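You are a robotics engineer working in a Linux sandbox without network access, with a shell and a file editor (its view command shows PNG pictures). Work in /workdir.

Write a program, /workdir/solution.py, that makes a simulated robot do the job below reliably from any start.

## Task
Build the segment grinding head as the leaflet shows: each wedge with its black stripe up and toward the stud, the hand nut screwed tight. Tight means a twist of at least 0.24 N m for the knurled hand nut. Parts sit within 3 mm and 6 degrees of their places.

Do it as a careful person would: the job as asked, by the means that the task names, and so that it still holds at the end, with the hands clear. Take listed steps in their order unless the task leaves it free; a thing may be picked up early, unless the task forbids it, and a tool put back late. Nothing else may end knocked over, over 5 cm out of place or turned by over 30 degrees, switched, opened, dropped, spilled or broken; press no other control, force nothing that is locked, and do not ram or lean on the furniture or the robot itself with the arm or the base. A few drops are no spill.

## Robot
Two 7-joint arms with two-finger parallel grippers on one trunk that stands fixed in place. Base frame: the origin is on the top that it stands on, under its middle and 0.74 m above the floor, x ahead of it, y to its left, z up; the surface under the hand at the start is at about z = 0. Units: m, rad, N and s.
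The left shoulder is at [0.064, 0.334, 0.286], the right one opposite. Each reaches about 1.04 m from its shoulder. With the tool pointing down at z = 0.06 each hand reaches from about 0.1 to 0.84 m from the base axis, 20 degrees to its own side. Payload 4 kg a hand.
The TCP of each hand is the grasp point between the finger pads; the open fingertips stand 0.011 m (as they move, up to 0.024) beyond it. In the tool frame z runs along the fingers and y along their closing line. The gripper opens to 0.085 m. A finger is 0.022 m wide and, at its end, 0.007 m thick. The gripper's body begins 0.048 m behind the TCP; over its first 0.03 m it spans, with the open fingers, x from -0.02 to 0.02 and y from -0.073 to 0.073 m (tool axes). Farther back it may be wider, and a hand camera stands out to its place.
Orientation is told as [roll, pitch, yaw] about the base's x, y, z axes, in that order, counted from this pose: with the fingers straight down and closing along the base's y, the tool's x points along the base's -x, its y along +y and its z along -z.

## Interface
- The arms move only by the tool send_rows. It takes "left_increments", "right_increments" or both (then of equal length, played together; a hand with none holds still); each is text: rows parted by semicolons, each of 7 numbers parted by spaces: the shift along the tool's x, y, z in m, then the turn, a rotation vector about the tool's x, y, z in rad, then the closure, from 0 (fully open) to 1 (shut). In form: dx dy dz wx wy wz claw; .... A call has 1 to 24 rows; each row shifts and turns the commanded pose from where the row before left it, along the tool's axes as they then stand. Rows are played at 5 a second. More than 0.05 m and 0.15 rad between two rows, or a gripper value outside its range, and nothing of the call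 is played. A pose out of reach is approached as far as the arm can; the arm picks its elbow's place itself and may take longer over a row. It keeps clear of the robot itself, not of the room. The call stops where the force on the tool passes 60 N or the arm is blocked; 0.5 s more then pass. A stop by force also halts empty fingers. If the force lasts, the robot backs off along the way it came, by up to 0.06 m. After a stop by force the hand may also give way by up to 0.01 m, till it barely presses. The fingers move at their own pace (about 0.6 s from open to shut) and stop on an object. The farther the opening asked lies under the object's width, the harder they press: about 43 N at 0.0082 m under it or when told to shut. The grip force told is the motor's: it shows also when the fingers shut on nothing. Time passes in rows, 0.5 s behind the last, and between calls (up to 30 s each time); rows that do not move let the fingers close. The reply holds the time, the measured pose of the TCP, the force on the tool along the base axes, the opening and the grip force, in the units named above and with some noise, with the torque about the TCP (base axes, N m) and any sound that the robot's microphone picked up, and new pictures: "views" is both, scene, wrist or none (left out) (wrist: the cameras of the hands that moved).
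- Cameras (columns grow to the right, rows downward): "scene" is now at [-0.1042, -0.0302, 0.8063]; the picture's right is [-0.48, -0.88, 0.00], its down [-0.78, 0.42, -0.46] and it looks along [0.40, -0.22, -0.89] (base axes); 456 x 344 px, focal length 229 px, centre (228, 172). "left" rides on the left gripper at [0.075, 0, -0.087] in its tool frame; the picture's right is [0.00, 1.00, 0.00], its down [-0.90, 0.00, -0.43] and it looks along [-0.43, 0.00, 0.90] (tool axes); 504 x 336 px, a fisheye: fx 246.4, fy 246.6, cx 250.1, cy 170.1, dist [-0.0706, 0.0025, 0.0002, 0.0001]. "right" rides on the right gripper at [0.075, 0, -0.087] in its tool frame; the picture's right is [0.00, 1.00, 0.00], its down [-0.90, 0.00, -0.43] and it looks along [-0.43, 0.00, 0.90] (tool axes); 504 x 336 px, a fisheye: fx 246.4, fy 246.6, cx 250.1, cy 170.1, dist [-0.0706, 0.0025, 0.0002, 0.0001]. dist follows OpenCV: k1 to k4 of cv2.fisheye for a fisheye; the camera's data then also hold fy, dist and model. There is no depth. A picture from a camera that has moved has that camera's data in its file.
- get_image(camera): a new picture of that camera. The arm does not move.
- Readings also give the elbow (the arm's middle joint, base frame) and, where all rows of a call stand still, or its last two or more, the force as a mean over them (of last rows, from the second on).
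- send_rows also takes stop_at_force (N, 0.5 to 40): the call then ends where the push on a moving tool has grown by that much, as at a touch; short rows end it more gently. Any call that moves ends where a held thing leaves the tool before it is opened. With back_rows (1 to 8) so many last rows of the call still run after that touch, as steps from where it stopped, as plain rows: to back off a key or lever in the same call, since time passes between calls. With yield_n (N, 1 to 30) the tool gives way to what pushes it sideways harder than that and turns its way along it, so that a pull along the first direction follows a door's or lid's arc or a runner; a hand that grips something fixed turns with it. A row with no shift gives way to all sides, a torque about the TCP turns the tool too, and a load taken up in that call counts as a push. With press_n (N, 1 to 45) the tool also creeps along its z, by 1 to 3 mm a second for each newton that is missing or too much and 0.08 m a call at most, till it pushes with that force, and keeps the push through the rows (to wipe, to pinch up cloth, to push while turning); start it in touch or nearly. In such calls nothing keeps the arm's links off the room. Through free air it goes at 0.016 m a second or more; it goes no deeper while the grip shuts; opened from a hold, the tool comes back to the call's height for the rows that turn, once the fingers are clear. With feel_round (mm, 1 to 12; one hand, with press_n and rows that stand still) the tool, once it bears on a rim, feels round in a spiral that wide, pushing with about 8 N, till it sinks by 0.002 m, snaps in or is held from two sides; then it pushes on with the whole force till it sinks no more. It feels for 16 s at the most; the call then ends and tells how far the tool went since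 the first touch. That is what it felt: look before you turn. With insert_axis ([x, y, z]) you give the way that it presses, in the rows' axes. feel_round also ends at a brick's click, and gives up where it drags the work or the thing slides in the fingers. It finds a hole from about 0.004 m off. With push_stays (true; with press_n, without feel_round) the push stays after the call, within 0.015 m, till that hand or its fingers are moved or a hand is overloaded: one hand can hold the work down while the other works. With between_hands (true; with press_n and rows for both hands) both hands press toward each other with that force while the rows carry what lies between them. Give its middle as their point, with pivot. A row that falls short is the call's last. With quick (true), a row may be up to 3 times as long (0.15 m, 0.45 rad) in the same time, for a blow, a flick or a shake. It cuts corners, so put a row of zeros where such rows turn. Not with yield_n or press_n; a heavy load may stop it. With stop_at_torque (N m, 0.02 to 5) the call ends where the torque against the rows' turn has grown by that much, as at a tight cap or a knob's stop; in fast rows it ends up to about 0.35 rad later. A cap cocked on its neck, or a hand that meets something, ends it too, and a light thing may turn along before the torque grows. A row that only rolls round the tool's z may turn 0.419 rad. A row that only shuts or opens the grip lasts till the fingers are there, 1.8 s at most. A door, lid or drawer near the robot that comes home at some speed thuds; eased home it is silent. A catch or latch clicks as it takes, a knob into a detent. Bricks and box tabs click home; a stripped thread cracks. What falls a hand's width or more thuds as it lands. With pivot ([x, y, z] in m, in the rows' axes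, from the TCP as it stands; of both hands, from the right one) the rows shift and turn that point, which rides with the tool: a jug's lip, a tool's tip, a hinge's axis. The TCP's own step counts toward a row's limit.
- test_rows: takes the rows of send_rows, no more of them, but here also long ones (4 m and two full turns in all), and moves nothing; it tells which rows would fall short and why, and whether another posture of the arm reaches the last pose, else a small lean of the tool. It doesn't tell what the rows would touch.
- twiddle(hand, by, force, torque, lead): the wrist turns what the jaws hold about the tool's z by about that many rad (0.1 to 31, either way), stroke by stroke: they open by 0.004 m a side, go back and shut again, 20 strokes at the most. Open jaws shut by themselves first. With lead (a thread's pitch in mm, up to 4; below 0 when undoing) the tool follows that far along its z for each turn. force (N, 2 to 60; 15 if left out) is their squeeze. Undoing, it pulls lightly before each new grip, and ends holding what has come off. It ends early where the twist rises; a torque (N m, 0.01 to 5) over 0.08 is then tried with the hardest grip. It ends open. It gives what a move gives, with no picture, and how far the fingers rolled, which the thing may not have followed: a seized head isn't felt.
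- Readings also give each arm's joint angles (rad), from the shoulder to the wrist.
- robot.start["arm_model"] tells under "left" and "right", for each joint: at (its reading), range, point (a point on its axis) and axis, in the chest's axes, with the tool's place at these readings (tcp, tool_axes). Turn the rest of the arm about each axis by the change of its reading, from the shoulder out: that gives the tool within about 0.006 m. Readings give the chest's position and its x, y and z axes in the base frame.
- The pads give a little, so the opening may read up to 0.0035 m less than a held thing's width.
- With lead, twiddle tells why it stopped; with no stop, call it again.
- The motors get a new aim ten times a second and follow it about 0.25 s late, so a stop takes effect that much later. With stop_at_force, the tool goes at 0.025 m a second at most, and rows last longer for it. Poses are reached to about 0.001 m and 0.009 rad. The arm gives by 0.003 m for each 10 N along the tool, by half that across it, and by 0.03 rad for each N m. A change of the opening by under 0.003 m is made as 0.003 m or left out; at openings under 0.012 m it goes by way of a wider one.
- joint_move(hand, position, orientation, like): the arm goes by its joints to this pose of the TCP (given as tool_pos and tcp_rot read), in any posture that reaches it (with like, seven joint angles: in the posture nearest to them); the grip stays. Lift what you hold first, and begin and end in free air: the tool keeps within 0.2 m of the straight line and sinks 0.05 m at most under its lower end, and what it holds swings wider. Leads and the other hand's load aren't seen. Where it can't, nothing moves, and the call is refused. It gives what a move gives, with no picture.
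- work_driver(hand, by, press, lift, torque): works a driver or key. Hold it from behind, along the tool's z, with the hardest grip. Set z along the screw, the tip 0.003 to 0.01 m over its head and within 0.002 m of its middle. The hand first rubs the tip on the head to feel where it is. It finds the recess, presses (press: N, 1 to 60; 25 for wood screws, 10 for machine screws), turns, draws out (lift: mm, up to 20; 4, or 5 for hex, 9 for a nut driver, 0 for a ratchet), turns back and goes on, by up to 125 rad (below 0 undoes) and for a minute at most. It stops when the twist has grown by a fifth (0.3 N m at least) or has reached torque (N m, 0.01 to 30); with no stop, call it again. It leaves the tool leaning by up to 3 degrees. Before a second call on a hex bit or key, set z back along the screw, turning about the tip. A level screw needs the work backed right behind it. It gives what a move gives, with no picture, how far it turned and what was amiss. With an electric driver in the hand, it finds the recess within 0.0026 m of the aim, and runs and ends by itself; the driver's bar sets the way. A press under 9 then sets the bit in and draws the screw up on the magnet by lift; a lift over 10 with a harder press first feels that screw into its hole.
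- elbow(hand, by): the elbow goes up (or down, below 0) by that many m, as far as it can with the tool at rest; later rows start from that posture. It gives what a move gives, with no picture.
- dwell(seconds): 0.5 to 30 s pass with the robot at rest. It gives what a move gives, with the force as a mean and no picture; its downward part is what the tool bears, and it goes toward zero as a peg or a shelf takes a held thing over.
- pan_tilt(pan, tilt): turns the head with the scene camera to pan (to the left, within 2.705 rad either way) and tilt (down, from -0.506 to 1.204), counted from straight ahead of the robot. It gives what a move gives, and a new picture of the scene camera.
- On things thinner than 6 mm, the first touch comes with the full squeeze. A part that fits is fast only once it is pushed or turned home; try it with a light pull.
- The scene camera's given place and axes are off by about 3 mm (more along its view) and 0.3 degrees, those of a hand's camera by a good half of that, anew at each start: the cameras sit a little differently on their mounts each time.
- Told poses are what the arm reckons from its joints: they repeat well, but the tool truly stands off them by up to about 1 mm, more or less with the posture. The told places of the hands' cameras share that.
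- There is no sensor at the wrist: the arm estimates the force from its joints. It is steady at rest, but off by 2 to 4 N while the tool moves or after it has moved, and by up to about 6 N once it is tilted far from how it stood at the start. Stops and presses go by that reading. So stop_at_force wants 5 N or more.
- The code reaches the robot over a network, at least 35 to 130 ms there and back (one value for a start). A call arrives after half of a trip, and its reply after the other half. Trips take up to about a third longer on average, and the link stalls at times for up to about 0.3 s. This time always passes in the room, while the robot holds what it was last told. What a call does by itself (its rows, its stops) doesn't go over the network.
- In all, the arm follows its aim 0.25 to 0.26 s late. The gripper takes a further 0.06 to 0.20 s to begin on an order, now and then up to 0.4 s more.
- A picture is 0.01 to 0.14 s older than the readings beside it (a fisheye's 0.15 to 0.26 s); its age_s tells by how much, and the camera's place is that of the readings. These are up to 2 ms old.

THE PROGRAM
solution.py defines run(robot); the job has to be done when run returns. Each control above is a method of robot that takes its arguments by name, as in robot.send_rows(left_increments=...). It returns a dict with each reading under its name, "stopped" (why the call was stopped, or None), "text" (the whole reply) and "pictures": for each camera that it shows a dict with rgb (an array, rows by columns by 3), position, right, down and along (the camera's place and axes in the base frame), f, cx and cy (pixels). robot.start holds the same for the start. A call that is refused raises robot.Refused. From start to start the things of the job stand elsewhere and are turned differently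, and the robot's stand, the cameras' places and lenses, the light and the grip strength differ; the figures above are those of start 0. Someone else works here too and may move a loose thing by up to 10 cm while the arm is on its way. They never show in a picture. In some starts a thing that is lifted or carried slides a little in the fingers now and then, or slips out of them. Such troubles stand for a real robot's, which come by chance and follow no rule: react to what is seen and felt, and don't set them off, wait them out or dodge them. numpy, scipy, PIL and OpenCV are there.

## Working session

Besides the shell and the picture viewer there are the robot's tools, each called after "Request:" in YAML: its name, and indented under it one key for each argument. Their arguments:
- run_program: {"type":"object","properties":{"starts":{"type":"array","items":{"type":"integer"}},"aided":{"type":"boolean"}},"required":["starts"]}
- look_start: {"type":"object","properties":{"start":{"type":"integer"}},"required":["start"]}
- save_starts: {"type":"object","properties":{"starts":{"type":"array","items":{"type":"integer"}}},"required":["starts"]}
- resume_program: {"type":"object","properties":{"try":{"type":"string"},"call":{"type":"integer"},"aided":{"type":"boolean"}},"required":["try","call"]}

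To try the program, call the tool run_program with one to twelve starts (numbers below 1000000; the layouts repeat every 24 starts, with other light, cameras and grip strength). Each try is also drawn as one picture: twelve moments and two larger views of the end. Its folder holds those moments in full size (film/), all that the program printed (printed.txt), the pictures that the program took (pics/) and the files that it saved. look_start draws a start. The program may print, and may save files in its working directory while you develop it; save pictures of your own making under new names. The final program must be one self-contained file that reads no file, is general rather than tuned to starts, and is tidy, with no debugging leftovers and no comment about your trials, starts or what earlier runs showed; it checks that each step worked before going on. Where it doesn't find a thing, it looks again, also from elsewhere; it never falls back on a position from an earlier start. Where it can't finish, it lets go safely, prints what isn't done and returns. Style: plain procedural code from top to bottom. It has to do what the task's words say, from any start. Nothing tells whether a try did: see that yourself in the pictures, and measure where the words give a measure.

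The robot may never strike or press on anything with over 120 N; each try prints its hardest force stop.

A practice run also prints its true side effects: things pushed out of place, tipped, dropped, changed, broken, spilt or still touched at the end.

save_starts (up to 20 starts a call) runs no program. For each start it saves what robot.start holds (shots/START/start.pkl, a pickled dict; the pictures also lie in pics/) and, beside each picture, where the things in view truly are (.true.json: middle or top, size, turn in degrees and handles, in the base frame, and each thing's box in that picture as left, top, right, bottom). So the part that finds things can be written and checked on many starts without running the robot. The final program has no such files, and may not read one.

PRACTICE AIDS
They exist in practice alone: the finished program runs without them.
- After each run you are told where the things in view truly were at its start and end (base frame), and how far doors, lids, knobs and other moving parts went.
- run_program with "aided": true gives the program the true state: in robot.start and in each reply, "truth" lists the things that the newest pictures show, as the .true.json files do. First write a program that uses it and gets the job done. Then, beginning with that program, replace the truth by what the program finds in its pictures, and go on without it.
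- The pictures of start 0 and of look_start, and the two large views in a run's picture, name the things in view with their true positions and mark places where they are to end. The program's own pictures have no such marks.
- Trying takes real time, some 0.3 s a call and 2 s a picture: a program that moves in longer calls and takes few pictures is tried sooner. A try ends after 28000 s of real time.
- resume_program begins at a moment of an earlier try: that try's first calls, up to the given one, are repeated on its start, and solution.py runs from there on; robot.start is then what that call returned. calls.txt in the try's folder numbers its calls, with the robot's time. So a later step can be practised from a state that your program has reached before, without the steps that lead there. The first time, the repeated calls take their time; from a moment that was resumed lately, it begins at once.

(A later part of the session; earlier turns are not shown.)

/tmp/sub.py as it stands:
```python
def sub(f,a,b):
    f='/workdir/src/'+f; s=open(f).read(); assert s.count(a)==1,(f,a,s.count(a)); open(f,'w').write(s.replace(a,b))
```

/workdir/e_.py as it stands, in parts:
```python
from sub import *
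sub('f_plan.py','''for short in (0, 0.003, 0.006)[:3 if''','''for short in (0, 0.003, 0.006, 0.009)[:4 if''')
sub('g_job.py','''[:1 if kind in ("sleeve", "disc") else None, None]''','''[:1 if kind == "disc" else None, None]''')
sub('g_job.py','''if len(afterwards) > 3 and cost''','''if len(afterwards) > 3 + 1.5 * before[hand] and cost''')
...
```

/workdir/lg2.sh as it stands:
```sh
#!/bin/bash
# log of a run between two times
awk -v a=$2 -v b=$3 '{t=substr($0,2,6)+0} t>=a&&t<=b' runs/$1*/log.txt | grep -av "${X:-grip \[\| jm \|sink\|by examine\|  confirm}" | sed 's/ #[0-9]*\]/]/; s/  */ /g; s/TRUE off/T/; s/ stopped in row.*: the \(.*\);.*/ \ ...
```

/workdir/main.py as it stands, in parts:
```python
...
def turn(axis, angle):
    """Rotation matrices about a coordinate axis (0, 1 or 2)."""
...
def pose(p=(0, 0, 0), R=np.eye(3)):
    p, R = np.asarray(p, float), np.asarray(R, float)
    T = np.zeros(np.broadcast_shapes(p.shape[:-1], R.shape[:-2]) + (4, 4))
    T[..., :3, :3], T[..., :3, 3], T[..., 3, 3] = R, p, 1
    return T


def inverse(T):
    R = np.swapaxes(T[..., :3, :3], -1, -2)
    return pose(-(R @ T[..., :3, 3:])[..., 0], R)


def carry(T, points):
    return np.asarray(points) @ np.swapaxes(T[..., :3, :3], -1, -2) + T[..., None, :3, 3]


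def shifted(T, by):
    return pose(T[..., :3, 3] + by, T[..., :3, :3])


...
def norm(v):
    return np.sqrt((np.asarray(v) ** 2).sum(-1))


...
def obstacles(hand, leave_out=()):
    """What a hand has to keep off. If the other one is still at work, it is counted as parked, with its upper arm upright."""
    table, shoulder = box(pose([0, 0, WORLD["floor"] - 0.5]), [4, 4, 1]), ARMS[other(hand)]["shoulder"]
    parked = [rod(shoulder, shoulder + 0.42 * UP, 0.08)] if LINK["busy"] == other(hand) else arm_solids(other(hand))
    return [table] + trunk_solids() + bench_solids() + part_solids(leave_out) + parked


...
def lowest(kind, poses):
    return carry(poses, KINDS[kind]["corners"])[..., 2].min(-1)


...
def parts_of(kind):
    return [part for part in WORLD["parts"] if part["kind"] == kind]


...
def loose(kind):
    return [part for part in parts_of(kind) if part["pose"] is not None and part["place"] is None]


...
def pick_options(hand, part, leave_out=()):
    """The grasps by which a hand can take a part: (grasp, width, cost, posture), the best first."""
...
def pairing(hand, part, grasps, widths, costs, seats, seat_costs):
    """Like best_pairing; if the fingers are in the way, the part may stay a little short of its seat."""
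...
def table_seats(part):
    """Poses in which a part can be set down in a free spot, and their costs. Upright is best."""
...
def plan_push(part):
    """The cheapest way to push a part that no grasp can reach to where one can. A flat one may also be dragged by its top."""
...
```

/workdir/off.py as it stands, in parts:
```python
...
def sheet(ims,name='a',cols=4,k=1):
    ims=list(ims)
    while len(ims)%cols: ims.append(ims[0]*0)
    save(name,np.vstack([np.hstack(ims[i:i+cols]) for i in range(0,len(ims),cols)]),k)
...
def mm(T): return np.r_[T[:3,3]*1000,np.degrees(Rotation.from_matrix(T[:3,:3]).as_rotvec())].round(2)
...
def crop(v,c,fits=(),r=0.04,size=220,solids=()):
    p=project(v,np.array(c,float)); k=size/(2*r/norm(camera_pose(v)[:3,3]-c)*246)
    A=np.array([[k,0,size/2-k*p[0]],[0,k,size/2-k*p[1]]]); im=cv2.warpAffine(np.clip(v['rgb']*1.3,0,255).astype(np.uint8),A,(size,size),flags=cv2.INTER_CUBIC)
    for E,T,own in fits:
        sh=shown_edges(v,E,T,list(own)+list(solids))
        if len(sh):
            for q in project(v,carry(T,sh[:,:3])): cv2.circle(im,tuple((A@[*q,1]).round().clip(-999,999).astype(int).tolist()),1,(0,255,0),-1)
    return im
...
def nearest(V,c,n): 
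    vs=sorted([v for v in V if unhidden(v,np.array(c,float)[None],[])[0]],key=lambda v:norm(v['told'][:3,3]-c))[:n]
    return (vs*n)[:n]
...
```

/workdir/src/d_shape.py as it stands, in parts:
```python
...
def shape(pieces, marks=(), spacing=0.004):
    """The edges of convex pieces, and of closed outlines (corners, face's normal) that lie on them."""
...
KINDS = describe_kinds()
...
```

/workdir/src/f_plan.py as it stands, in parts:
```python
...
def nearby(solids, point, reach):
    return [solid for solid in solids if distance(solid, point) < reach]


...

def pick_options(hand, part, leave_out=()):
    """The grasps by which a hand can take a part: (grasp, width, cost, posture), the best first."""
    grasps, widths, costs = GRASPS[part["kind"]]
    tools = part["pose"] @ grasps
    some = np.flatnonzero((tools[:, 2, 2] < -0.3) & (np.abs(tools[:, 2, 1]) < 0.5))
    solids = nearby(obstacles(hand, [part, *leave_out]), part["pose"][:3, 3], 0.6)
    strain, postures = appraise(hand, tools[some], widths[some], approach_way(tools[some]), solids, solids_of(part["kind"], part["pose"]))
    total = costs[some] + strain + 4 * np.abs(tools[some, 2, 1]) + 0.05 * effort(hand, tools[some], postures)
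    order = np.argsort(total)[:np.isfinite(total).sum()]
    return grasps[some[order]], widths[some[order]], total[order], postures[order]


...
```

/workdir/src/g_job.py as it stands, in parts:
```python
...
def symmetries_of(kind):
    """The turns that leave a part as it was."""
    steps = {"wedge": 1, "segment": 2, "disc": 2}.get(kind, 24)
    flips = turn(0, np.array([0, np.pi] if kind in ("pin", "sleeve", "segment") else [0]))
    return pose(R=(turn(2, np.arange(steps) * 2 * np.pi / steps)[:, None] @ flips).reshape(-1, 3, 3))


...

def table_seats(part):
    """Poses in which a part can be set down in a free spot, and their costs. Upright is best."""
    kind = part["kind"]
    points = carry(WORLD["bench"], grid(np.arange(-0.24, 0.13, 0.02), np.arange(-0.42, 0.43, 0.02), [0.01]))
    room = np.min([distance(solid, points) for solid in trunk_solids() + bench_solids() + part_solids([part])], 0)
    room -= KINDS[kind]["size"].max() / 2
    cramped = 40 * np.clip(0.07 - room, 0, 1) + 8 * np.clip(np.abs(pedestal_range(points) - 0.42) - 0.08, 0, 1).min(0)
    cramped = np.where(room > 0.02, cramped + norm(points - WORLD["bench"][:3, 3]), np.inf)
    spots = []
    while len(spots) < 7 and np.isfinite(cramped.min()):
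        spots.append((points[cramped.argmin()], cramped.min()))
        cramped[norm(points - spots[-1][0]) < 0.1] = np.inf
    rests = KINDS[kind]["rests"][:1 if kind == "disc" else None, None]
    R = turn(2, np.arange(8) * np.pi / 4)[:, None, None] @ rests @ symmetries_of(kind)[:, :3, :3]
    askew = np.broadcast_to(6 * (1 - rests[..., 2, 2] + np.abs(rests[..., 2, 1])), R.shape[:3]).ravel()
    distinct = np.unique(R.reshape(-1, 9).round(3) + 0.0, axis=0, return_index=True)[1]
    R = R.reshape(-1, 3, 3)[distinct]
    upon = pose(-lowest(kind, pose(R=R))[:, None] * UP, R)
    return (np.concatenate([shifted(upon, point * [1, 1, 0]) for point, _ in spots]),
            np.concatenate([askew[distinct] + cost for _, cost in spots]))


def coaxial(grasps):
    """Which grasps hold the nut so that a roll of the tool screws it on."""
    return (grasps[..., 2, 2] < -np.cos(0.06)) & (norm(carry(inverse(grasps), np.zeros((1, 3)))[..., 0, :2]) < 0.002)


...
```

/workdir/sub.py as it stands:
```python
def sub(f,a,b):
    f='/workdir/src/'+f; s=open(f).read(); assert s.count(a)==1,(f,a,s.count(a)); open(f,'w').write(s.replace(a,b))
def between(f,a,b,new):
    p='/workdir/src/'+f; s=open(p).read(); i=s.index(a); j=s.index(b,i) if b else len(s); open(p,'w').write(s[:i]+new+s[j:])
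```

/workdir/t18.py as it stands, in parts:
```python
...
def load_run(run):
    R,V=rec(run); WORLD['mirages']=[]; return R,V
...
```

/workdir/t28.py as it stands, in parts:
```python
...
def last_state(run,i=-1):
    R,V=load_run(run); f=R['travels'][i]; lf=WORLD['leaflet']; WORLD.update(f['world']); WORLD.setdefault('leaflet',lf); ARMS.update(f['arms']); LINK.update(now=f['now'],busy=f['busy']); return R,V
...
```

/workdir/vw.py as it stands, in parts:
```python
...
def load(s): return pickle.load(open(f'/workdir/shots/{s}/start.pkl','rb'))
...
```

```bash
cd /workdir; cat t18.py; cat > t30.py <<'E'
from t28 import *
R,V=last_state('024_start22',-8)
f=[i for i,t in enumerate(R['travels']) if t['arms']['right']['part'] is None][-3]
R,V=last_state('024_start22',f)
part=loose('wedge')[0]; part['tried']=[]; print(mm(part['pose']), LINK['now']['left_tool_pos'])
g,w,c,q=pick_options('right',part)
T=part['pose']@g
for i in range(len(g)): print('w %.0f cost %.1f'%(w[i]*1000,c[i]),'toolz in part',g[i][:3,2].round(2),'world',T[i][:3,2].round(2))
E
python t30.py | head -60
```

```text
"replays the examine calls and grip checks of recorded runs"
from off import *
NAMES=dict(pin='drive pin',sleeve='nylon sleeve',wedge='brass wedge',disc='clamp disc',segment='grinding segment',nut='hand nut')
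def load_run(run):
    R,V=rec(run); WORLD['mirages']=[]; return R,V
def true_at(R,i,kind,p):
    ts=[t for T in R['truth'][max(0,i-3):i+1] for t in T or [] if NAMES[kind] in t['name']]
    return min(ts,key=lambda t:norm(t['centre']-p)) if ts else None
def examines(run):
    R,V=load_run(run); groups={}
    for k in R.get('kept',[]):
        if k['tag']=='identify': groups.setdefault(k['now']['clock'],[]).append(k)
    for c,g in groups.items():
        k=g[0]; WORLD.update(parts=k['parts'],bench=k['bench']); idx=sorted({x['view']['index'] for x in g}); views=[V[i] for i in idx]
        t=true_at(R,idx[-1]-2,k['kind'],k['T'][:3,3])
        if t is None or norm(V[idx[0]]['told'][:3,3]-k['T'][:3,3])>.33: continue
        T,s=identify(k['kind'],clues_for(k['kind'],views),k['T'][:3,3])
        print(run,c,k['kind'],'%.2f'%s,*(() if T is None else (((t['centre']-T[:3,3])*1000).round(1),'tilt',t['tilt'],round(np.degrees(np.arccos(T[2,2]))),'dyaw',round(np.degrees(wrap(np.radians(t['yaw']-yaw(T))))))))
def grips(run,out):
    R,V=load_run(run)
    for k in R.get('kept',[]):
        if k['tag'] in('held','slid') and k['true']:
            v=V[k['view']['index']]; h=v['camera']; c=np.array(min(k['true'],key=lambda t:norm(t[0]-k['T0'][:3,3]))[0])
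            if norm(c-k['T0'][:3,3])>.02: continue
            ARMS[h].update(part={'kind':k['kind']},grip=inverse(v['tool'])@k['T0'],wide=k['wide']); s=check_grip(h,v); T=v['tool']@ARMS[h]['grip']
            e0,e1=c-k['T0'][:3,3],c-T[:3,3]
            out.append((run,k['now']['clock'],k['kind'],k['wide'],s,e0*1000,e1*1000,np.degrees(difference(T,k['T0'])[1])))
if __name__=='__main__':
    runs=[r.split('/')[1] for p in sys.argv[2:] for r in sorted(glob.glob(f'runs/{p}*/rec.pkl'))]
    if sys.argv[1]=='e':
        for r in runs: examines(r)
    else:
        out=[]
        for r in runs: grips(r,out)
        good=bad=miss=0
        for run,c,kind,w,s,e0,e1,a in out:
            wrong=s and (norm(e1)>2.2 and norm(e1)>norm(e0)-.5 or a>3 and norm(e0)<2); missed=not s and norm(e0)>2.8
            good+=s and not wrong; bad+=wrong; miss+=missed
            if wrong or missed: print(run,c,kind,round(w*1000),'WRONG' if wrong else 'missed',e0.round(1),e1.round(1),round(a,1))
        print(len(out),'checks; good',good,'wrong',bad,'missed',miss)
[366.29 -44.69   7.9  -69.    69.47  69.  ] [0.0215, 0.628, 0.4494]
w 30 cost 0.9 toolz in part [1. 0. 0.] world [ 0. -0. -1.]
w 30 cost 0.9 toolz in part [1. 0. 0.] world [ 0. -0. -1.]
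w 30 cost 1.1 toolz in part [1. 0. 0.] world [ 0. -0. -1.]
w 30 cost 1.1 toolz in part [1. 0. 0.] world [ 0. -0. -1.]
w 30 cost 1.1 toolz in part [1. 0. 0.] world [ 0. -0. -1.]
w 30 cost 1.2 toolz in part [1. 0. 0.] world [ 0. -0. -1.]
w 30 cost 1.2 toolz in part [1. 0. 0.] world [ 0. -0. -1.]
w 30 cost 1.2 toolz in part [1. 0. 0.] world [ 0. -0. -1.]
w 30 cost 1.2 toolz in part [1. 0. 0.] world [ 0. -0. -1.]
w 30 cost 1.3 toolz in part [1. 0. 0.] world [ 0. -0. -1.]
w 30 cost 1.4 toolz in part [1. 0. 0.] world [ 0. -0. -1.]
w 30 cost 1.4 toolz in part [1. 0. 0.] world [ 0. -0. -1.]
w 30 cost 1.4 toolz in part [ 0.97  0.   -0.26] world [-0.   -0.26 -0.97]
w 30 cost 1.4 toolz in part [1. 0. 0.] world [ 0. -0. -1.]
w 30 cost 1.4 toolz in part [1. 0. 0.] world [ 0. -0. -1.]
w 30 cost 1.4 toolz in part [1. 0. 0.] world [ 0. -0. -1.]
w 30 cost 1.4 toolz in part [ 0.97  0.   -0.26] world [-0.   -0.26 -0.97]
w 30 cost 1.5 toolz in part [1. 0. 0.] world [ 0. -0. -1.]
w 30 cost 1.5 toolz in part [ 0.97  0.   -0.26] world [-0.   -0.26 -0.97]
w 30 cost 1.5 toolz in part [ 0.97  0.   -0.26] world [-0.   -0.26 -0.97]
w 30 cost 1.6 toolz in part [ 0.97  0.   -0.26] world [-0.   -0.26 -0.97]
w 30 cost 1.6 toolz in part [1. 0. 0.] world [ 0. -0. -1.]
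w 30 cost 1.6 toolz in part [1. 0. 0.] world [ 0. -0. -1.]
w 30 cost 1.7 toolz in part [ 0.97  0.   -0.26] world [-0.   -0.26 -0.97]
w 30 cost 1.7 toolz in part [ 0.97  0.   -0.26] world [-0.   -0.26 -0.97]
w 30 cost 1.8 toolz in part [0.97 0.   0.26] world [ 0.    0.26 -0.97]
w 30 cost 1.9 toolz in part [ 0.97  0.   -0.26] world [-0.   -0.26 -0.97]
w 30 cost 1.9 toolz in part [0.97 0.   0.26] world [ 0.    0.26 -0.97]
w 30 cost 1.9 toolz in part [1. 0. 0.] world [ 0. -0. -1.]
w 30 cost 1.9 toolz in part [0.97 0.   0.26] world [ 0.    0.26 -0.97]
w 30 cost 1.9 toolz in part [0.97 0.   0.26] world [ 0.    0.26 -0.97]
w 30 cost 2.0 toolz in part [0.97 0.   0.26] world [ 0.    0.26 -0.97]
w 30 cost 2.0 toolz in part [1. 0. 0.] world [ 0. -0. -1.]
w 30 cost 2.1 toolz in part [ 0.87  0.   -0.5 ] world [-0.   -0.5  -0.87]
w 30 cost 2.1 toolz in part [0.97 0.   0.26] world [ 0.    0.26 -0.97]
w 30 cost 2.1 toolz in part [0.97 0.   0.26] world [ 0.    0.26 -0.97]
w 30 cost 2.2 toolz in part [0.97 0.   0.26] world [ 0.    0.26 -0.97]
w 30 cost 2.2 toolz in part [0.97 0.   0.26] world [ 0.    0.26 -0.97]
w 30 cost 2.2 toolz in part [ 0.87  0.   -0.5 ] world [-0.   -0.5  -0.87]
w 40 cost 2.2 toolz in part [1. 0. 0.] world [ 0. -0. -1.]
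w 30 cost 2.3 toolz in part [0.97 0.   0.26] world [ 0.    0.26 -0.97]
w 30 cost 2.4 toolz in part [0.97 0.   0.26] world [ 0.    0.26 -0.97]
w 40 cost 2.5 toolz in part [1. 0. 0.] world [ 0. -0. -1.]
w 30 cost 2.5 toolz in part [ 0.97  0.   -0.26] world [-0.   -0.26 -0.97]
w 30 cost 2.6 toolz in part [0.97 0.   0.26] world [ 0.    0.26 -0.97]
w 30 cost 2.6 toolz in part [0.97 0.   0.26] world [ 0.    0.26 -0.97]
w 30 cost 2.6 toolz in part [ 0.97  0.   -0.26] world [-0.   -0.26 -0.97]
w 40 cost 2.8 toolz in part [0.97 0.26 0.  ] world [-0.26  0.   -0.97]
w 30 cost 2.8 toolz in part [0.97 0.   0.26] world [ 0.    0.26 -0.97]
w 40 cost 2.9 toolz in part [1. 0. 0.] world [ 0. -0. -1.]
w 40 cost 3.0 toolz in part [0.97 0.26 0.  ] world [-0.26  0.   -0.97]
w 40 cost 3.1 toolz in part [ 0.97 -0.26  0.  ] world [ 0.26 -0.   -0.97]
w 40 cost 3.1 toolz in part [1. 0. 0.] world [ 0. -0. -1.]
w 40 cost 3.2 toolz in part [ 0.97 -0.26  0.  ] world [ 0.26 -0.   -0.97]
w 40 cost 3.5 toolz in part [0.97 0.26 0.  ] world [-0.26  0.   -0.97]
w 40 cost 3.7 toolz in part [0.97 0.26 0.  ] world [-0.26  0.   -0.97]
w 40 cost 3.8 toolz in part [ 0.97 -0.26  0.  ] world [ 0.26 -0.   -0.97]
w 40 cost 4.0 toolz in part [ 0.97 -0.26  0.  ] world [ 0.26 -0.   -0.97]
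```

```bash
cd /workdir; cat > t30.py <<'E'
from t28 import *
R,V=last_state('024_start22',-8)
f=[i for i,t in enumerate(R['travels']) if t['arms']['right']['part'] is None][-3]
R,V=last_state('024_start22',f)
part=loose('wedge')[0]; part['tried']=[]
g,w,c,q=pick_options('right',part)
T=part['pose']@g
for i in range(len(g)):
    if g[i][2,2]<-.4: print('w %.0f cost %.1f'%(w[i]*1000,c[i]),'toolz in part',g[i][:3,2].round(2),'x',g[i][:3,0].round(2),(g[i][:3,3]*1000).round(1))
seats,sc=table_seats(part); up=seats[:,2,2]>.99
print(np.unique(np.c_[seats[up,:2,3],sc[up]].round(3),axis=0))
t=time.time()
r=pairing('right',part,g,w,c,seats[up],sc[up]); print(r[:3],time.time()-t)
r=pairing('right',part,g,w,c,seats,sc); print(r[:3],time.time()-t)
E
python t30.py | head -60
```

```text
w 30 cost 2.1 toolz in part [ 0.87  0.   -0.5 ] x [-0.5   0.   -0.87] [-20.2   0.   24.5]
w 30 cost 2.2 toolz in part [ 0.87  0.   -0.5 ] x [-0.5   0.   -0.87] [-22.1   0.   26.3]
[[ 0.124 -0.664  0.328]
 [ 0.125 -0.564  1.042]
 [ 0.144 -0.764  0.395]
 [ 0.364 -0.805  0.888]
 [ 0.367 -0.045  0.381]
 [ 0.463 -0.825  1.527]
 [ 0.467 -0.025  0.9  ]]
(inf, None, None) 0.014223098754882812
(np.float64(7.341527333823134), np.int64(0), array([[ 0.   , -1.   , -0.   ,  0.367],
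       [ 0.   , -0.   ,  1.   , -0.045],
       [-1.   , -0.   ,  0.   ,  0.008],
       [ 0.   ,  0.   ,  0.   ,  1.   ]])) 0.09453725814819336
```

```bash
cd /workdir; cat > t31.py <<'E'
from t28 import *
R,V=last_state('024_start44',-2)
part=loose('segment')[0]; part['tried']=[]; T=part['pose']; print(mm(T))
sheet([crop(v,T[:3,3],r=.2,size=400) for v in [V[0]]+nearest(V[3:17],T[:3,3],2)],cols=3)
print([ (p['kind'],p['place']) for p in WORLD['parts']])
for h in HANDS: print(h,len(pick_options(h,part)[0]))
t=time.time(); p=plan_push(part); print({k:v for k,v in p.items() if k not in('part','grasp')},time.time()-t)
for q in parts_of('segment'):
    if q is not part: q['pose']=None; q['place']=None
for h in HANDS: print(h,len(pick_options(h,part)[0]))
t=time.time(); p=plan_push(part); print({k:v for k,v in p.items() if k not in('part','grasp')},time.time()-t)
E
python t31.py; N=12 ./lg2.sh 024_start44 740 900
```

```text
[ 196.98 -336.99    9.02 -103.81   38.23  103.81]
[('wedge rack', None), ('segment rack', None), ('disc', 0), ('segment', 2), ('segment', 5), ('segment', 0), ('segment', None), ('segment', None), ('segment', 1), ('wedge', 2), ('wedge', 0), ('wedge', 3), ('wedge', 1), ('wedge', 5), ('wedge', 4), ('sleeve', 0), ('nut', None), ('pin', 0), ('pin', 1)]
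left 0
right 0
{'cost': inf} 7.747678995132446
left 3
right 0
{'cost': np.float64(14.489066661223639), 'hand': 'right', 'push': array([-0.06 ,  0.104,  0.   ]), 'on_top': np.float64(1.0), 'wide': 0.0, 'posture': array([ 0.485,  0.521, -0.   ,  2.281,  0.224,  1.028, -0.147])} 7.296886682510376
[ 762.1] identify segment 3 0.44 [141.8 317.9 42.5]  T [0.4 0.3 0.5] tilt 0 (mine 0)
[ 762.1] plan segment right head cost 1.4 [ 20.7 147.6 42.5]  w 50 tilt 0
[ 794.7] plan segment right head cost 1.2 [-199.5 -139.2 42.5] up [ 0. -0. 1.] w 50 tilt 0
[ 819.4] plan segment right head cost 1.5 [-200.5 -279.8 42.5] up [-0. 0. -1.] w 50 tilt 15
[ 844.3] plan segment right head cost 0.6 [141.8 317.9 42.5]  w 50 tilt 0
[ 871.8] plan segment right head cost 0.6 [ -40.3 -361.2 42.5] up [ 0. -0. 1.] w 50 tilt 0
[ 897.2] NO PLAN segment ['[-98.1 137.3 9. ] up [-0.76 0.65 0. ]'] 0
```

View /workdir/view/a.png

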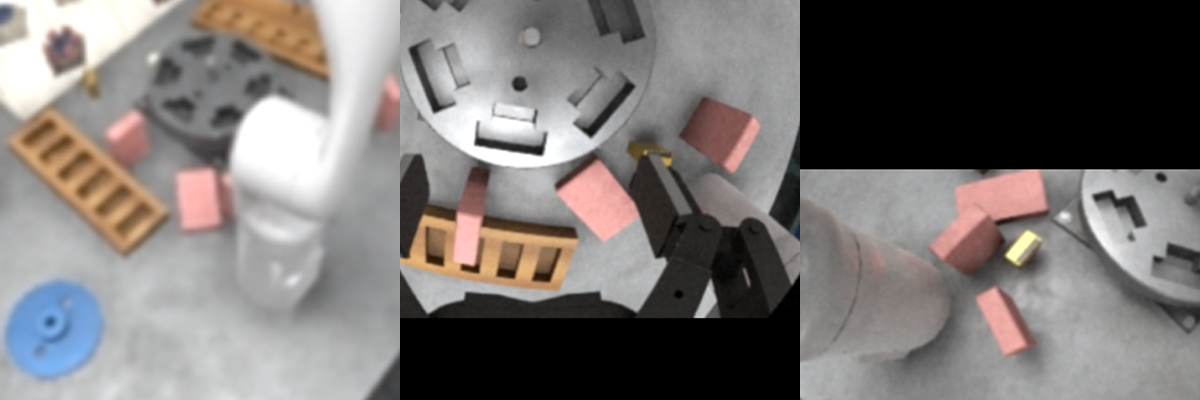

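```bash
cd /workdir; N=24 X='grip \[\| jm \|sink' ./lg2.sh 024_start37 60 230; cat > t32.py <<'E'
from t28 import *
R,V=load_run('024_start37')
c=np.array([0.285,-0.702,0.051])
vs=[v for v in V if 110<v['now']['clock']<183 and norm(v['told'][:3,3]-c)<.3]
print([round(v['now']['clock']) for v in vs])
ph=carry(WORLD['bench'],[[-.115,-.1088,.005]])[0]
ws=[v for v in V if 370<v['now']['clock']<396][-3:]
sheet([crop(v,c,r=.03,size=200) for v in vs[:12]]+[crop(v,ph,r=.05,size=200) for v in ws],cols=5)
E
python t32.py
```

```text
[ 62.6] stock {'disc': (0, 1), 'pin': (0, 2)} ['right']
[ 107.5] FORGET pin by examine [ -71. -226. 28.]
[ 107.5] pins [('0.19', '[ -69.9 -227. 28.5] ', 'T [-0.2 0.7 0.5] tilt 0 (mine 0)'), ('0.05', '[ -73.8 -228.9 40.5] up [
[ 127.1] FORGET pin by examine [ -10. -226. 28.]
[ 127.1] pins [('0.17', '[ -10.1 -226.9 28.5] up [ 0. -0. 1.]', 'T [-0.1 0.6 0.5] tilt 0 (mine 0)'), ('0.05', '[ -5.2 -2
[ 127.1] plan pin right head cost 0.9 [ -69.9 -227. 28.5]  w 10 tilt 0
[ 132.3] confirm 0.64 [ 1. 0.1 -0. ] T [-1.2 0.5 0.5] tilt 0 (mine 0)
[ 163.3] pins [('0.28', '[ -10.2 -225.9 28.4] ', 'T [ 0.1 -0.4 0.6] tilt 0 (mine 0)'), ('0.22', '[ 10.7 -63.2 58. ] up [
[ 182.0] FORGET pin by examine [ -10. -226. 28.]
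[ 182.0] pins [('0.13', '[ -10.3 -226.6 28.4] ', 'T [0.2 0.3 0.6] tilt 0 (mine 0)'), ('0.06', '[ -3.6 -231.5 40.5] up [0
[ 182.0] pins [('0.22', '[ 10.7 -63.2 58. ] ', 'T [-10.9 95.9 5. ] tilt 0 (mine 0)'), ('0.20', '[ 12.5 -69. 62.5] up [-0
[ 203.6] FORGET pin by examine [ 11. -63. 58.]
[ 203.6] pins [('0.10', '[ -5.9 -73. 57.9] up [ 0. -0. 1.]', 'T [ 5.7 105.7 5.1] tilt 0 (mine 0)'), ('0.09', '[ 1.8 -69.
[ 203.6] pins [('0.18', '[ 19.1 -89.2 78.5] ', 'T [-19.3 122. -15.5] tilt 0 (mine 0)'), ('0.15', '[-114.5 -108.7 4.9] up
[ 225.3] FORGET pin by examine [ 19. -89. 78.]
[ 225.3] pins [('0.13', '[ 2.4 -74.3 60.9] up [1. 0.01 0. ]', 'T [ -2.6 107. 2.1] tilt 0 (mine 90)'), ('0.07', '[-14.4 -
[ 225.3] pins [('0.15', '[-114.5 -108.7 4.9] up [ 1. 0.04 -0. ]', 'T [ 104.3 -117.6 24.1] tilt 0 (mine 90)'), ('0.11', '
[ 225.3] survey
[118, 122, 127, 132, 156, 159, 163, 175, 178, 182]
```

View /workdir/view/a.png

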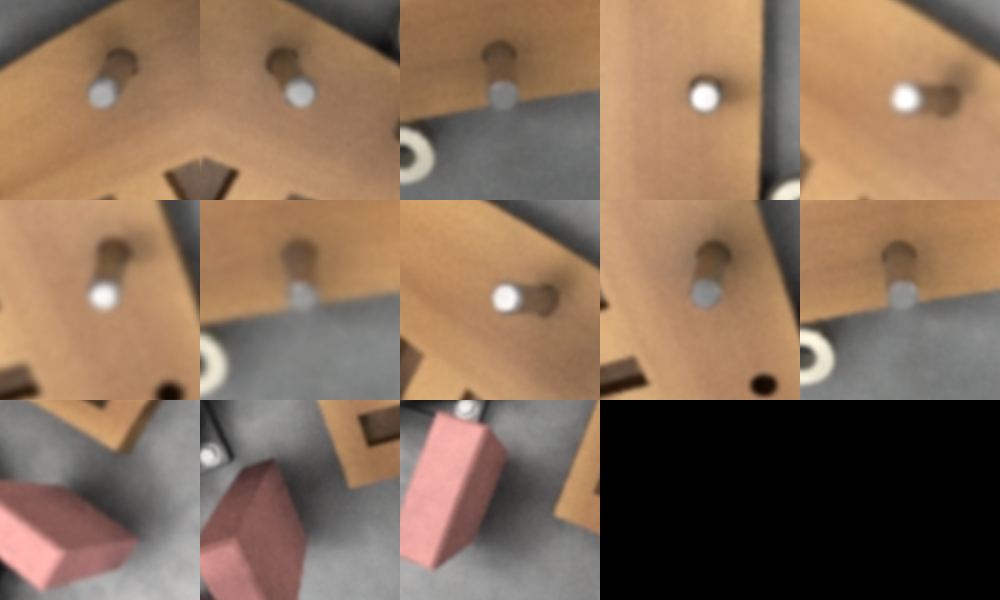

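```bash
cd /workdir; ls runs | tr '\n' ' '; cat > t33.py <<'E'
import json,glob,numpy as np
for d in sorted(glob.glob('shots/*'),key=lambda s:int(s.split('/')[1]))[:24:3]:
    T={}
    for f in glob.glob(d+'/pics/*.true.json'):
        j=json.load(open(f)); j=j if isinstance(j,list) else j.get('things',j)
        for t in j: T[(t['name'],tuple(t['centre']))]=t
    print(d,sorted({k[0] for k in T}))
    break
from t28 import *
for run in ['024_start37','024_start22','024_start44','024_start21','024_start43']:
    R=pickle.load(open(f'runs/{run}/rec.pkl','rb')); f=[t for t in R['travels'] if t['world']['floor']==0][0]
    rack=[p for p in f['world']['parts'] if p['kind']=='wedge rack'][0]['pose']
    print(run,[ (carry(inverse(rack),p['pose'][None,:3,3])[0]*1000).round(1) for p in f['world']['parts'] if p['kind']=='pin' and p['pose'] is not None])
E
python t33.py; cat src/c_see.py | sed -n 1,110p
```

```text
002_start1 004_start6 005_start6 006_start0 007_start6 008_start6 009_start0 009_start6 010_start1 010_start12 010_start14 010_start17 010_start18 010_start2 010_start3 010_start5 010_start9 011_start4 012_start4 013_start4 014_start0 014_start4 015_start10 015_start15 015_start7 015_start8 016_start10 016_start15 016_start7 016_start8 017_start0 017_start8 018_start10 018_start17 018_start18 018_start4 019_start25 019_start26 019_start27 019_start29 019_start30 019_start31 020_start29 021_start11 021_start12 021_start13 021_start14 021_start53 021_start9 022_start15 022_start16 022_start19 022_start20 023_start20 024_start21 024_start22 024_start23 024_start37 024_start40 024_start43 024_start44 shots/0 ['brass wedge', 'clamp disc', 'drive pin', 'grinding segment', 'nylon sleeve']
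024_start37 [array([-80.5, -35.3,  19.4]), array([-20. , -35.5,  19.4])]
024_start22 [array([80. , 36.8, 19.5]), array([19.8, 36.5, 19.5])]
024_start44 [array([80.4, 35.4, 19.4]), array([19.6, 36.2, 19.4])]
024_start21 [array([19.8, 35.2, 19.4]), array([80.1, 36.1, 19.5])]
024_start43 [array([-108.9,  -37.4,   19.4]), array([-48.6, -37. ,  19.4])]


# ---------------------------------------------------------------- pictures

HALF_PIXEL = 0.6


def grey_of(rgb):
    """The colour that grey things have in a picture."""
    pixels = rgb[::3, ::3].reshape(-1, 3).astype(float)
    pixels = pixels[(pixels.sum(1) > 180) & (pixels.max(1) < 245)]
    shares = pixels / pixels.mean(1, keepdims=True)
    grey = np.median(shares, 0)
    for _ in range(3):
        off = np.abs(shares - grey).sum(1)
        grey = np.median(shares[off <= np.quantile(off, 0.5)], 0)
    return grey


def pixel_rays(raw):
    rows, columns = np.indices(raw["rgb"].shape[:2])
    x, y = (columns + HALF_PIXEL - raw["cx"]) / raw["f"], (rows + HALF_PIXEL - raw["cy"]) / raw.get("fy", raw["f"])
    radius = np.hypot(x, y) + 1e-9
    angle = np.arctan(radius)
    if raw.get("model") == "fisheye":
        for _ in range(12):
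            angle = radius / np.polyval([*raw["dist"][::-1], 1], angle ** 2)
    return np.stack([x / radius * np.sin(angle), y / radius * np.sin(angle), np.cos(angle)], -1)


def sort_colours(rgb):
    """Masks of the pixels that could show each material."""
    log = np.log(rgb + 4)
    red, yellow, light = log[..., 0] - log[..., 1], log[..., 1] - log[..., 2], log.mean(-1)
    brighter, wider = (light - np.log(cv2.medianBlur(np.clip(rgb, 0, 255).astype(np.uint8), size) + 4.0).mean(-1) for size in (61, 121))
    lit = rgb.max(-1) > 22
    plain = (np.abs(red) < 0.11) & (np.abs(yellow) < 0.22)
    cream = plain & (yellow > 0.9 * red) & (yellow + 0.15 * np.maximum(brighter, -0.1) > 0.06)
    return {"pink": lit & (red > 0.15) & (np.abs(yellow) < 0.5 * red),
            "wood": lit & (red > 0.11) & (yellow > 0.7 * red) & (yellow < 2.1 * red),
            "brass": lit & (yellow > 0.22) & (yellow > 2.0 * red) & (red > -0.12),
            "blue": lit & (red < -0.18) & (yellow < -0.1),
            "cream": ndimage.binary_fill_holes(ndimage.binary_opening(cream, np.ones((3, 3)))),
            "black": (np.abs(red) < 0.2) & (np.abs(yellow) < 0.22) & (np.minimum(brighter, wider) < -0.25),
            "grey": plain}


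def develop(camera, raw):
    """A picture with its colours balanced and sorted, and with where the robot stood."""
    if camera not in CAMERAS:
        CAMERAS[camera] = {"greys": [], "mount": np.eye(4), "rays": pixel_rays(raw)}
    lens = CAMERAS[camera]
    if len(lens["greys"]) < 5:
        lens["greys"].append(grey_of(raw["rgb"]))
    rgb = (raw["rgb"] / np.median(lens["greys"], 0)).astype(np.float32)
    soft = cv2.GaussianBlur(rgb, (0, 0), 0.7)
    axes = np.stack([raw["right"], raw["down"], raw["along"]], 1)
    view = {"camera": camera, "told": pose(raw["position"], Rotation.from_matrix(axes).as_matrix()), "rgb": soft,
            "colours": sort_colours(soft),
            "focal": np.array([raw["f"], raw.get("fy", raw["f"])]), "centre": np.array([raw["cx"], raw["cy"]]) - HALF_PIXEL,
            "dist": raw["dist"] if raw.get("model") == "fisheye" else None,
            "arms": [s for hand in HANDS for s in arm_solids(hand)[:2 if hand == camera else 4]],
            "clear": np.ones(soft.shape[:2], bool)}
    if camera in HANDS:
        view["tool"] = tool(camera)
        view["clear"] = (lens["rays"][..., 2] > 0.56) & ~finger_mask(view, width(camera))
    return view


def camera_pose(view):
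    return view["told"] @ CAMERAS[view["camera"]]["mount"]


def project(view, points, camera=None):
    camera = camera_pose(view) if camera is None else camera
    local = (points - camera[:3, 3]) @ camera[:3, :3]
    radius = np.hypot(local[..., 0], local[..., 1]) + 1e-12
    angle = np.arctan2(radius, local[..., 2])
    if view["dist"] is None:
        out = np.tan(np.minimum(angle, 1.5))
    else:
        out = angle * np.polyval([*view["dist"][::-1], 1], np.minimum(angle, 1.5) ** 2)
    return view["centre"] + view["focal"] * local[..., :2] * (out / radius)[..., None]


def sample(image, pixels, smooth=cv2.INTER_LINEAR):
    """An image's values at any array of pixel positions; zero outside it."""
    flat = pixels.reshape(-1, 2).astype(np.float32)
    padded = np.resize(flat, (-(-len(flat) // 1000), 1000, 2))
    values = cv2.remap(image.astype(np.float32, copy=False), padded, None, smooth)
    return values.reshape((-1,) + image.shape[2:])[:len(flat)].reshape(pixels.shape[:-1] + image.shape[2:])


def paint(mask, pixels, value=1):
    hull = cv2.convexHull(np.clip(pixels * 16, -1e5, 1e5).round().astype(np.int32))
    cv2.fillConvexPoly(mask, hull, value, cv2.LINE_8, 4)


def finger_mask(view, opening):
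    """The pixels that a hand's own gripper covers."""
    mask = np.zeros(view["rgb"].shape[:2], np.uint8)
    side, tip = opening / 2, tip_length(opening)
    finger = [grid([-0.012, 0.012], [side - 0.0005, side + 0.009], [tip + 0.001, tip - 0.02, tip - 0.04]),
              np.vstack([grid([-0.015, 0.015], [side, side + 0.014], [tip - 0.005]) * [0.5, 1, 1],
                         grid([-0.015, 0.015], [side - 0.001, side + 0.016], [tip - 0.038])]),
              np.vstack([grid([-0.021, 0.021], [side - 0.001, side + 0.018], [tip - 0.04]),
                         grid([-0.021, 0.021], [side + 0.036], [tip - 0.047]),
                         grid([-0.021, 0.021], [0.005, 0.04, 0.075], [-0.085])]),
              grid([-0.021, 0.021], [0, 0.015, 0.03], [-0.046, -0.09])]
    for corners in finger:
```

```bash
cd /workdir; cat > ed1.py <<'E'
from sub import *
sub('f_plan.py','''def pick_options(hand, part, leave_out=()):
    """The grasps by which a hand can take a part: (grasp, width, cost, posture), the best first."""''','''def pick_options(hand, part, leave_out=(), extra=()):
    """The grasps by which a hand can take a part: (grasp, width, cost, posture), the best first."""''')
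sub('f_plan.py','''nearby(obstacles(hand, [part, *leave_out]), part''','''nearby([*obstacles(hand, [part, *leave_out]), *extra], part''')
sub('g_job.py','''def table_seats(part):''','''def askew(T):
    """How many quarter turns it takes to stand a part up from these poses."""
    return 1 - T[..., 2, 2] + np.abs(T[..., 2, 1])


def table_seats(part):''')
between('g_job.py','''    rests = KINDS[kind]["rests"][:1 if''','''def coaxial''','''    rests = KINDS[kind]["rests"][:1 if kind == "disc" else None, None]
    R = turn(2, np.arange(8) * np.pi / 4)[:, None, None] @ rests @ symmetries_of(kind)[:, :3, :3]
    turns = np.broadcast_to(askew(rests), R.shape[:3]).ravel()
    distinct = np.unique(R.reshape(-1, 9).round(3) + 0.0, axis=0, return_index=True)[1]
    R = R.reshape(-1, 3, 3)[distinct]
    upon = pose(-lowest(kind, pose(R=R))[:, None] * UP, R)
    return (np.concatenate([shifted(upon, point * [1, 1, 0]) for point, _ in spots]),
            np.concatenate([6 * turns[distinct] + cost for _, cost in spots]))


''')
E
grep -n "hands_for" -A12 src/d_shape.py src/c_see.py | head -60; sed -n 110,168p src/c_see.py
```

```text
src/c_see.py:164:def hands_for(point, hands=None):
src/c_see.py-165-    """The working hands, or the given ones; the one that gets to a point more easily first."""
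src/c_see.py-166-    def awkward(hand):
src/c_see.py-167-        return abs(norm(point[:2] - ARMS[hand]["shoulder"][:2]) - 0.36) - 0.1 * (hand == LINK.get("busy"))
src/c_see.py-168-    return sorted(hands or WORLD["hands"], key=awkward)
    for corners in finger:
        for mirror in ([1, 1, 1], [1, -1, 1]):
            paint(mask, project(view, carry(view["tool"], corners * mirror)))
    return cv2.dilate(mask, np.ones((5, 5), np.uint8)) > 0


def free_range(origin, rays, solids):
    """How far each ray runs before it meets one of the solids."""
    ranges = np.full(rays.shape[:-1], 9.0)
    for solid in solids:
        centre, size = solid[0][:3, 3] - origin, norm(solid[1] + [solid[2], solid[2], 0])
        toward_it = rays @ centre > (np.sqrt(centre @ centre - size ** 2) if norm(centre) > size else -9)
        if toward_it.any():
            ranges[toward_it] = np.minimum(ranges[toward_it], ray_range(solid, origin, rays[toward_it]))
    return ranges


def unhidden(view, points, solids, slack=0.003):
    """Which points lie in the picture with none of the solids in front of them."""
    origin = camera_pose(view)[:3, 3]
    ranges = norm(points - origin)
    seen = sample(view["clear"], project(view, points)) > 0.99
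    return seen & (free_range(origin, (points - origin) / ranges[..., None], solids) > ranges - slack)


def snap(camera):
    """A new picture, taken with the arm at rest."""
    if camera in HANDS:
        rest(camera)
    return develop(camera, LINK["robot"].get_image(camera=camera)["pictures"][camera])


def view_poses(target, ranges):
    """Tool poses that show a point in the free part of the hand's picture, and their lines of sight."""
    leans = np.vstack([[0, 0, 0]] + [lean * turn(2, np.arange(8) * np.pi / 4)[:, 0] for lean in (0.22, 0.45, 0.75)])
    R = (spin(leans)[:, None] @ turn(2, np.arange(18) * np.pi / 9) @ DOWN).reshape(-1, 3, 3)
    sight = R @ [-np.sin(0.22), 0, np.cos(0.22)]
    poses = np.concatenate([pose(target - far * sight - R @ LENS, R) for far in ranges])
    return poses, np.tile(sight, (len(ranges), 1))


def look_at(hand, target, ranges, sight=-UP, side=None, gap=0.03, leave_out=(), limit=np.inf):
    """Takes a picture of a point, along about that line of sight. None if the hand can't."""
    take_turn(hand)
    ARMS[hand]["opening"] = OPEN
    poses, sights = view_poses(target, ranges)
    costs = 3 * np.arccos(np.clip(sights @ sight, -1, 1)) + np.repeat(0.3 * np.arange(len(ranges)), len(poses) // len(ranges))
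    if side is not None:
        costs += 1.5 * np.arccos(np.clip(poses[:, :3, 0] @ side, -1, 1))
    way = target - sights[:, None] * np.linspace(0.035, min(ranges), 14)[:, None]
    costs += 2.0 * (clearance(way, 0.0, obstacles(hand, leave_out)) < 0.008)
    return snap(hand) if go_to_best(hand, poses, costs, gap, limit) else None


def hands_for(point, hands=None):
    """The working hands, or the given ones; the one that gets to a point more easily first."""
    def awkward(hand):
        return abs(norm(point[:2] - ARMS[hand]["shoulder"][:2]) - 0.36) - 0.1 * (hand == LINK.get("busy"))
    return sorted(hands or WORLD["hands"], key=awkward)
```

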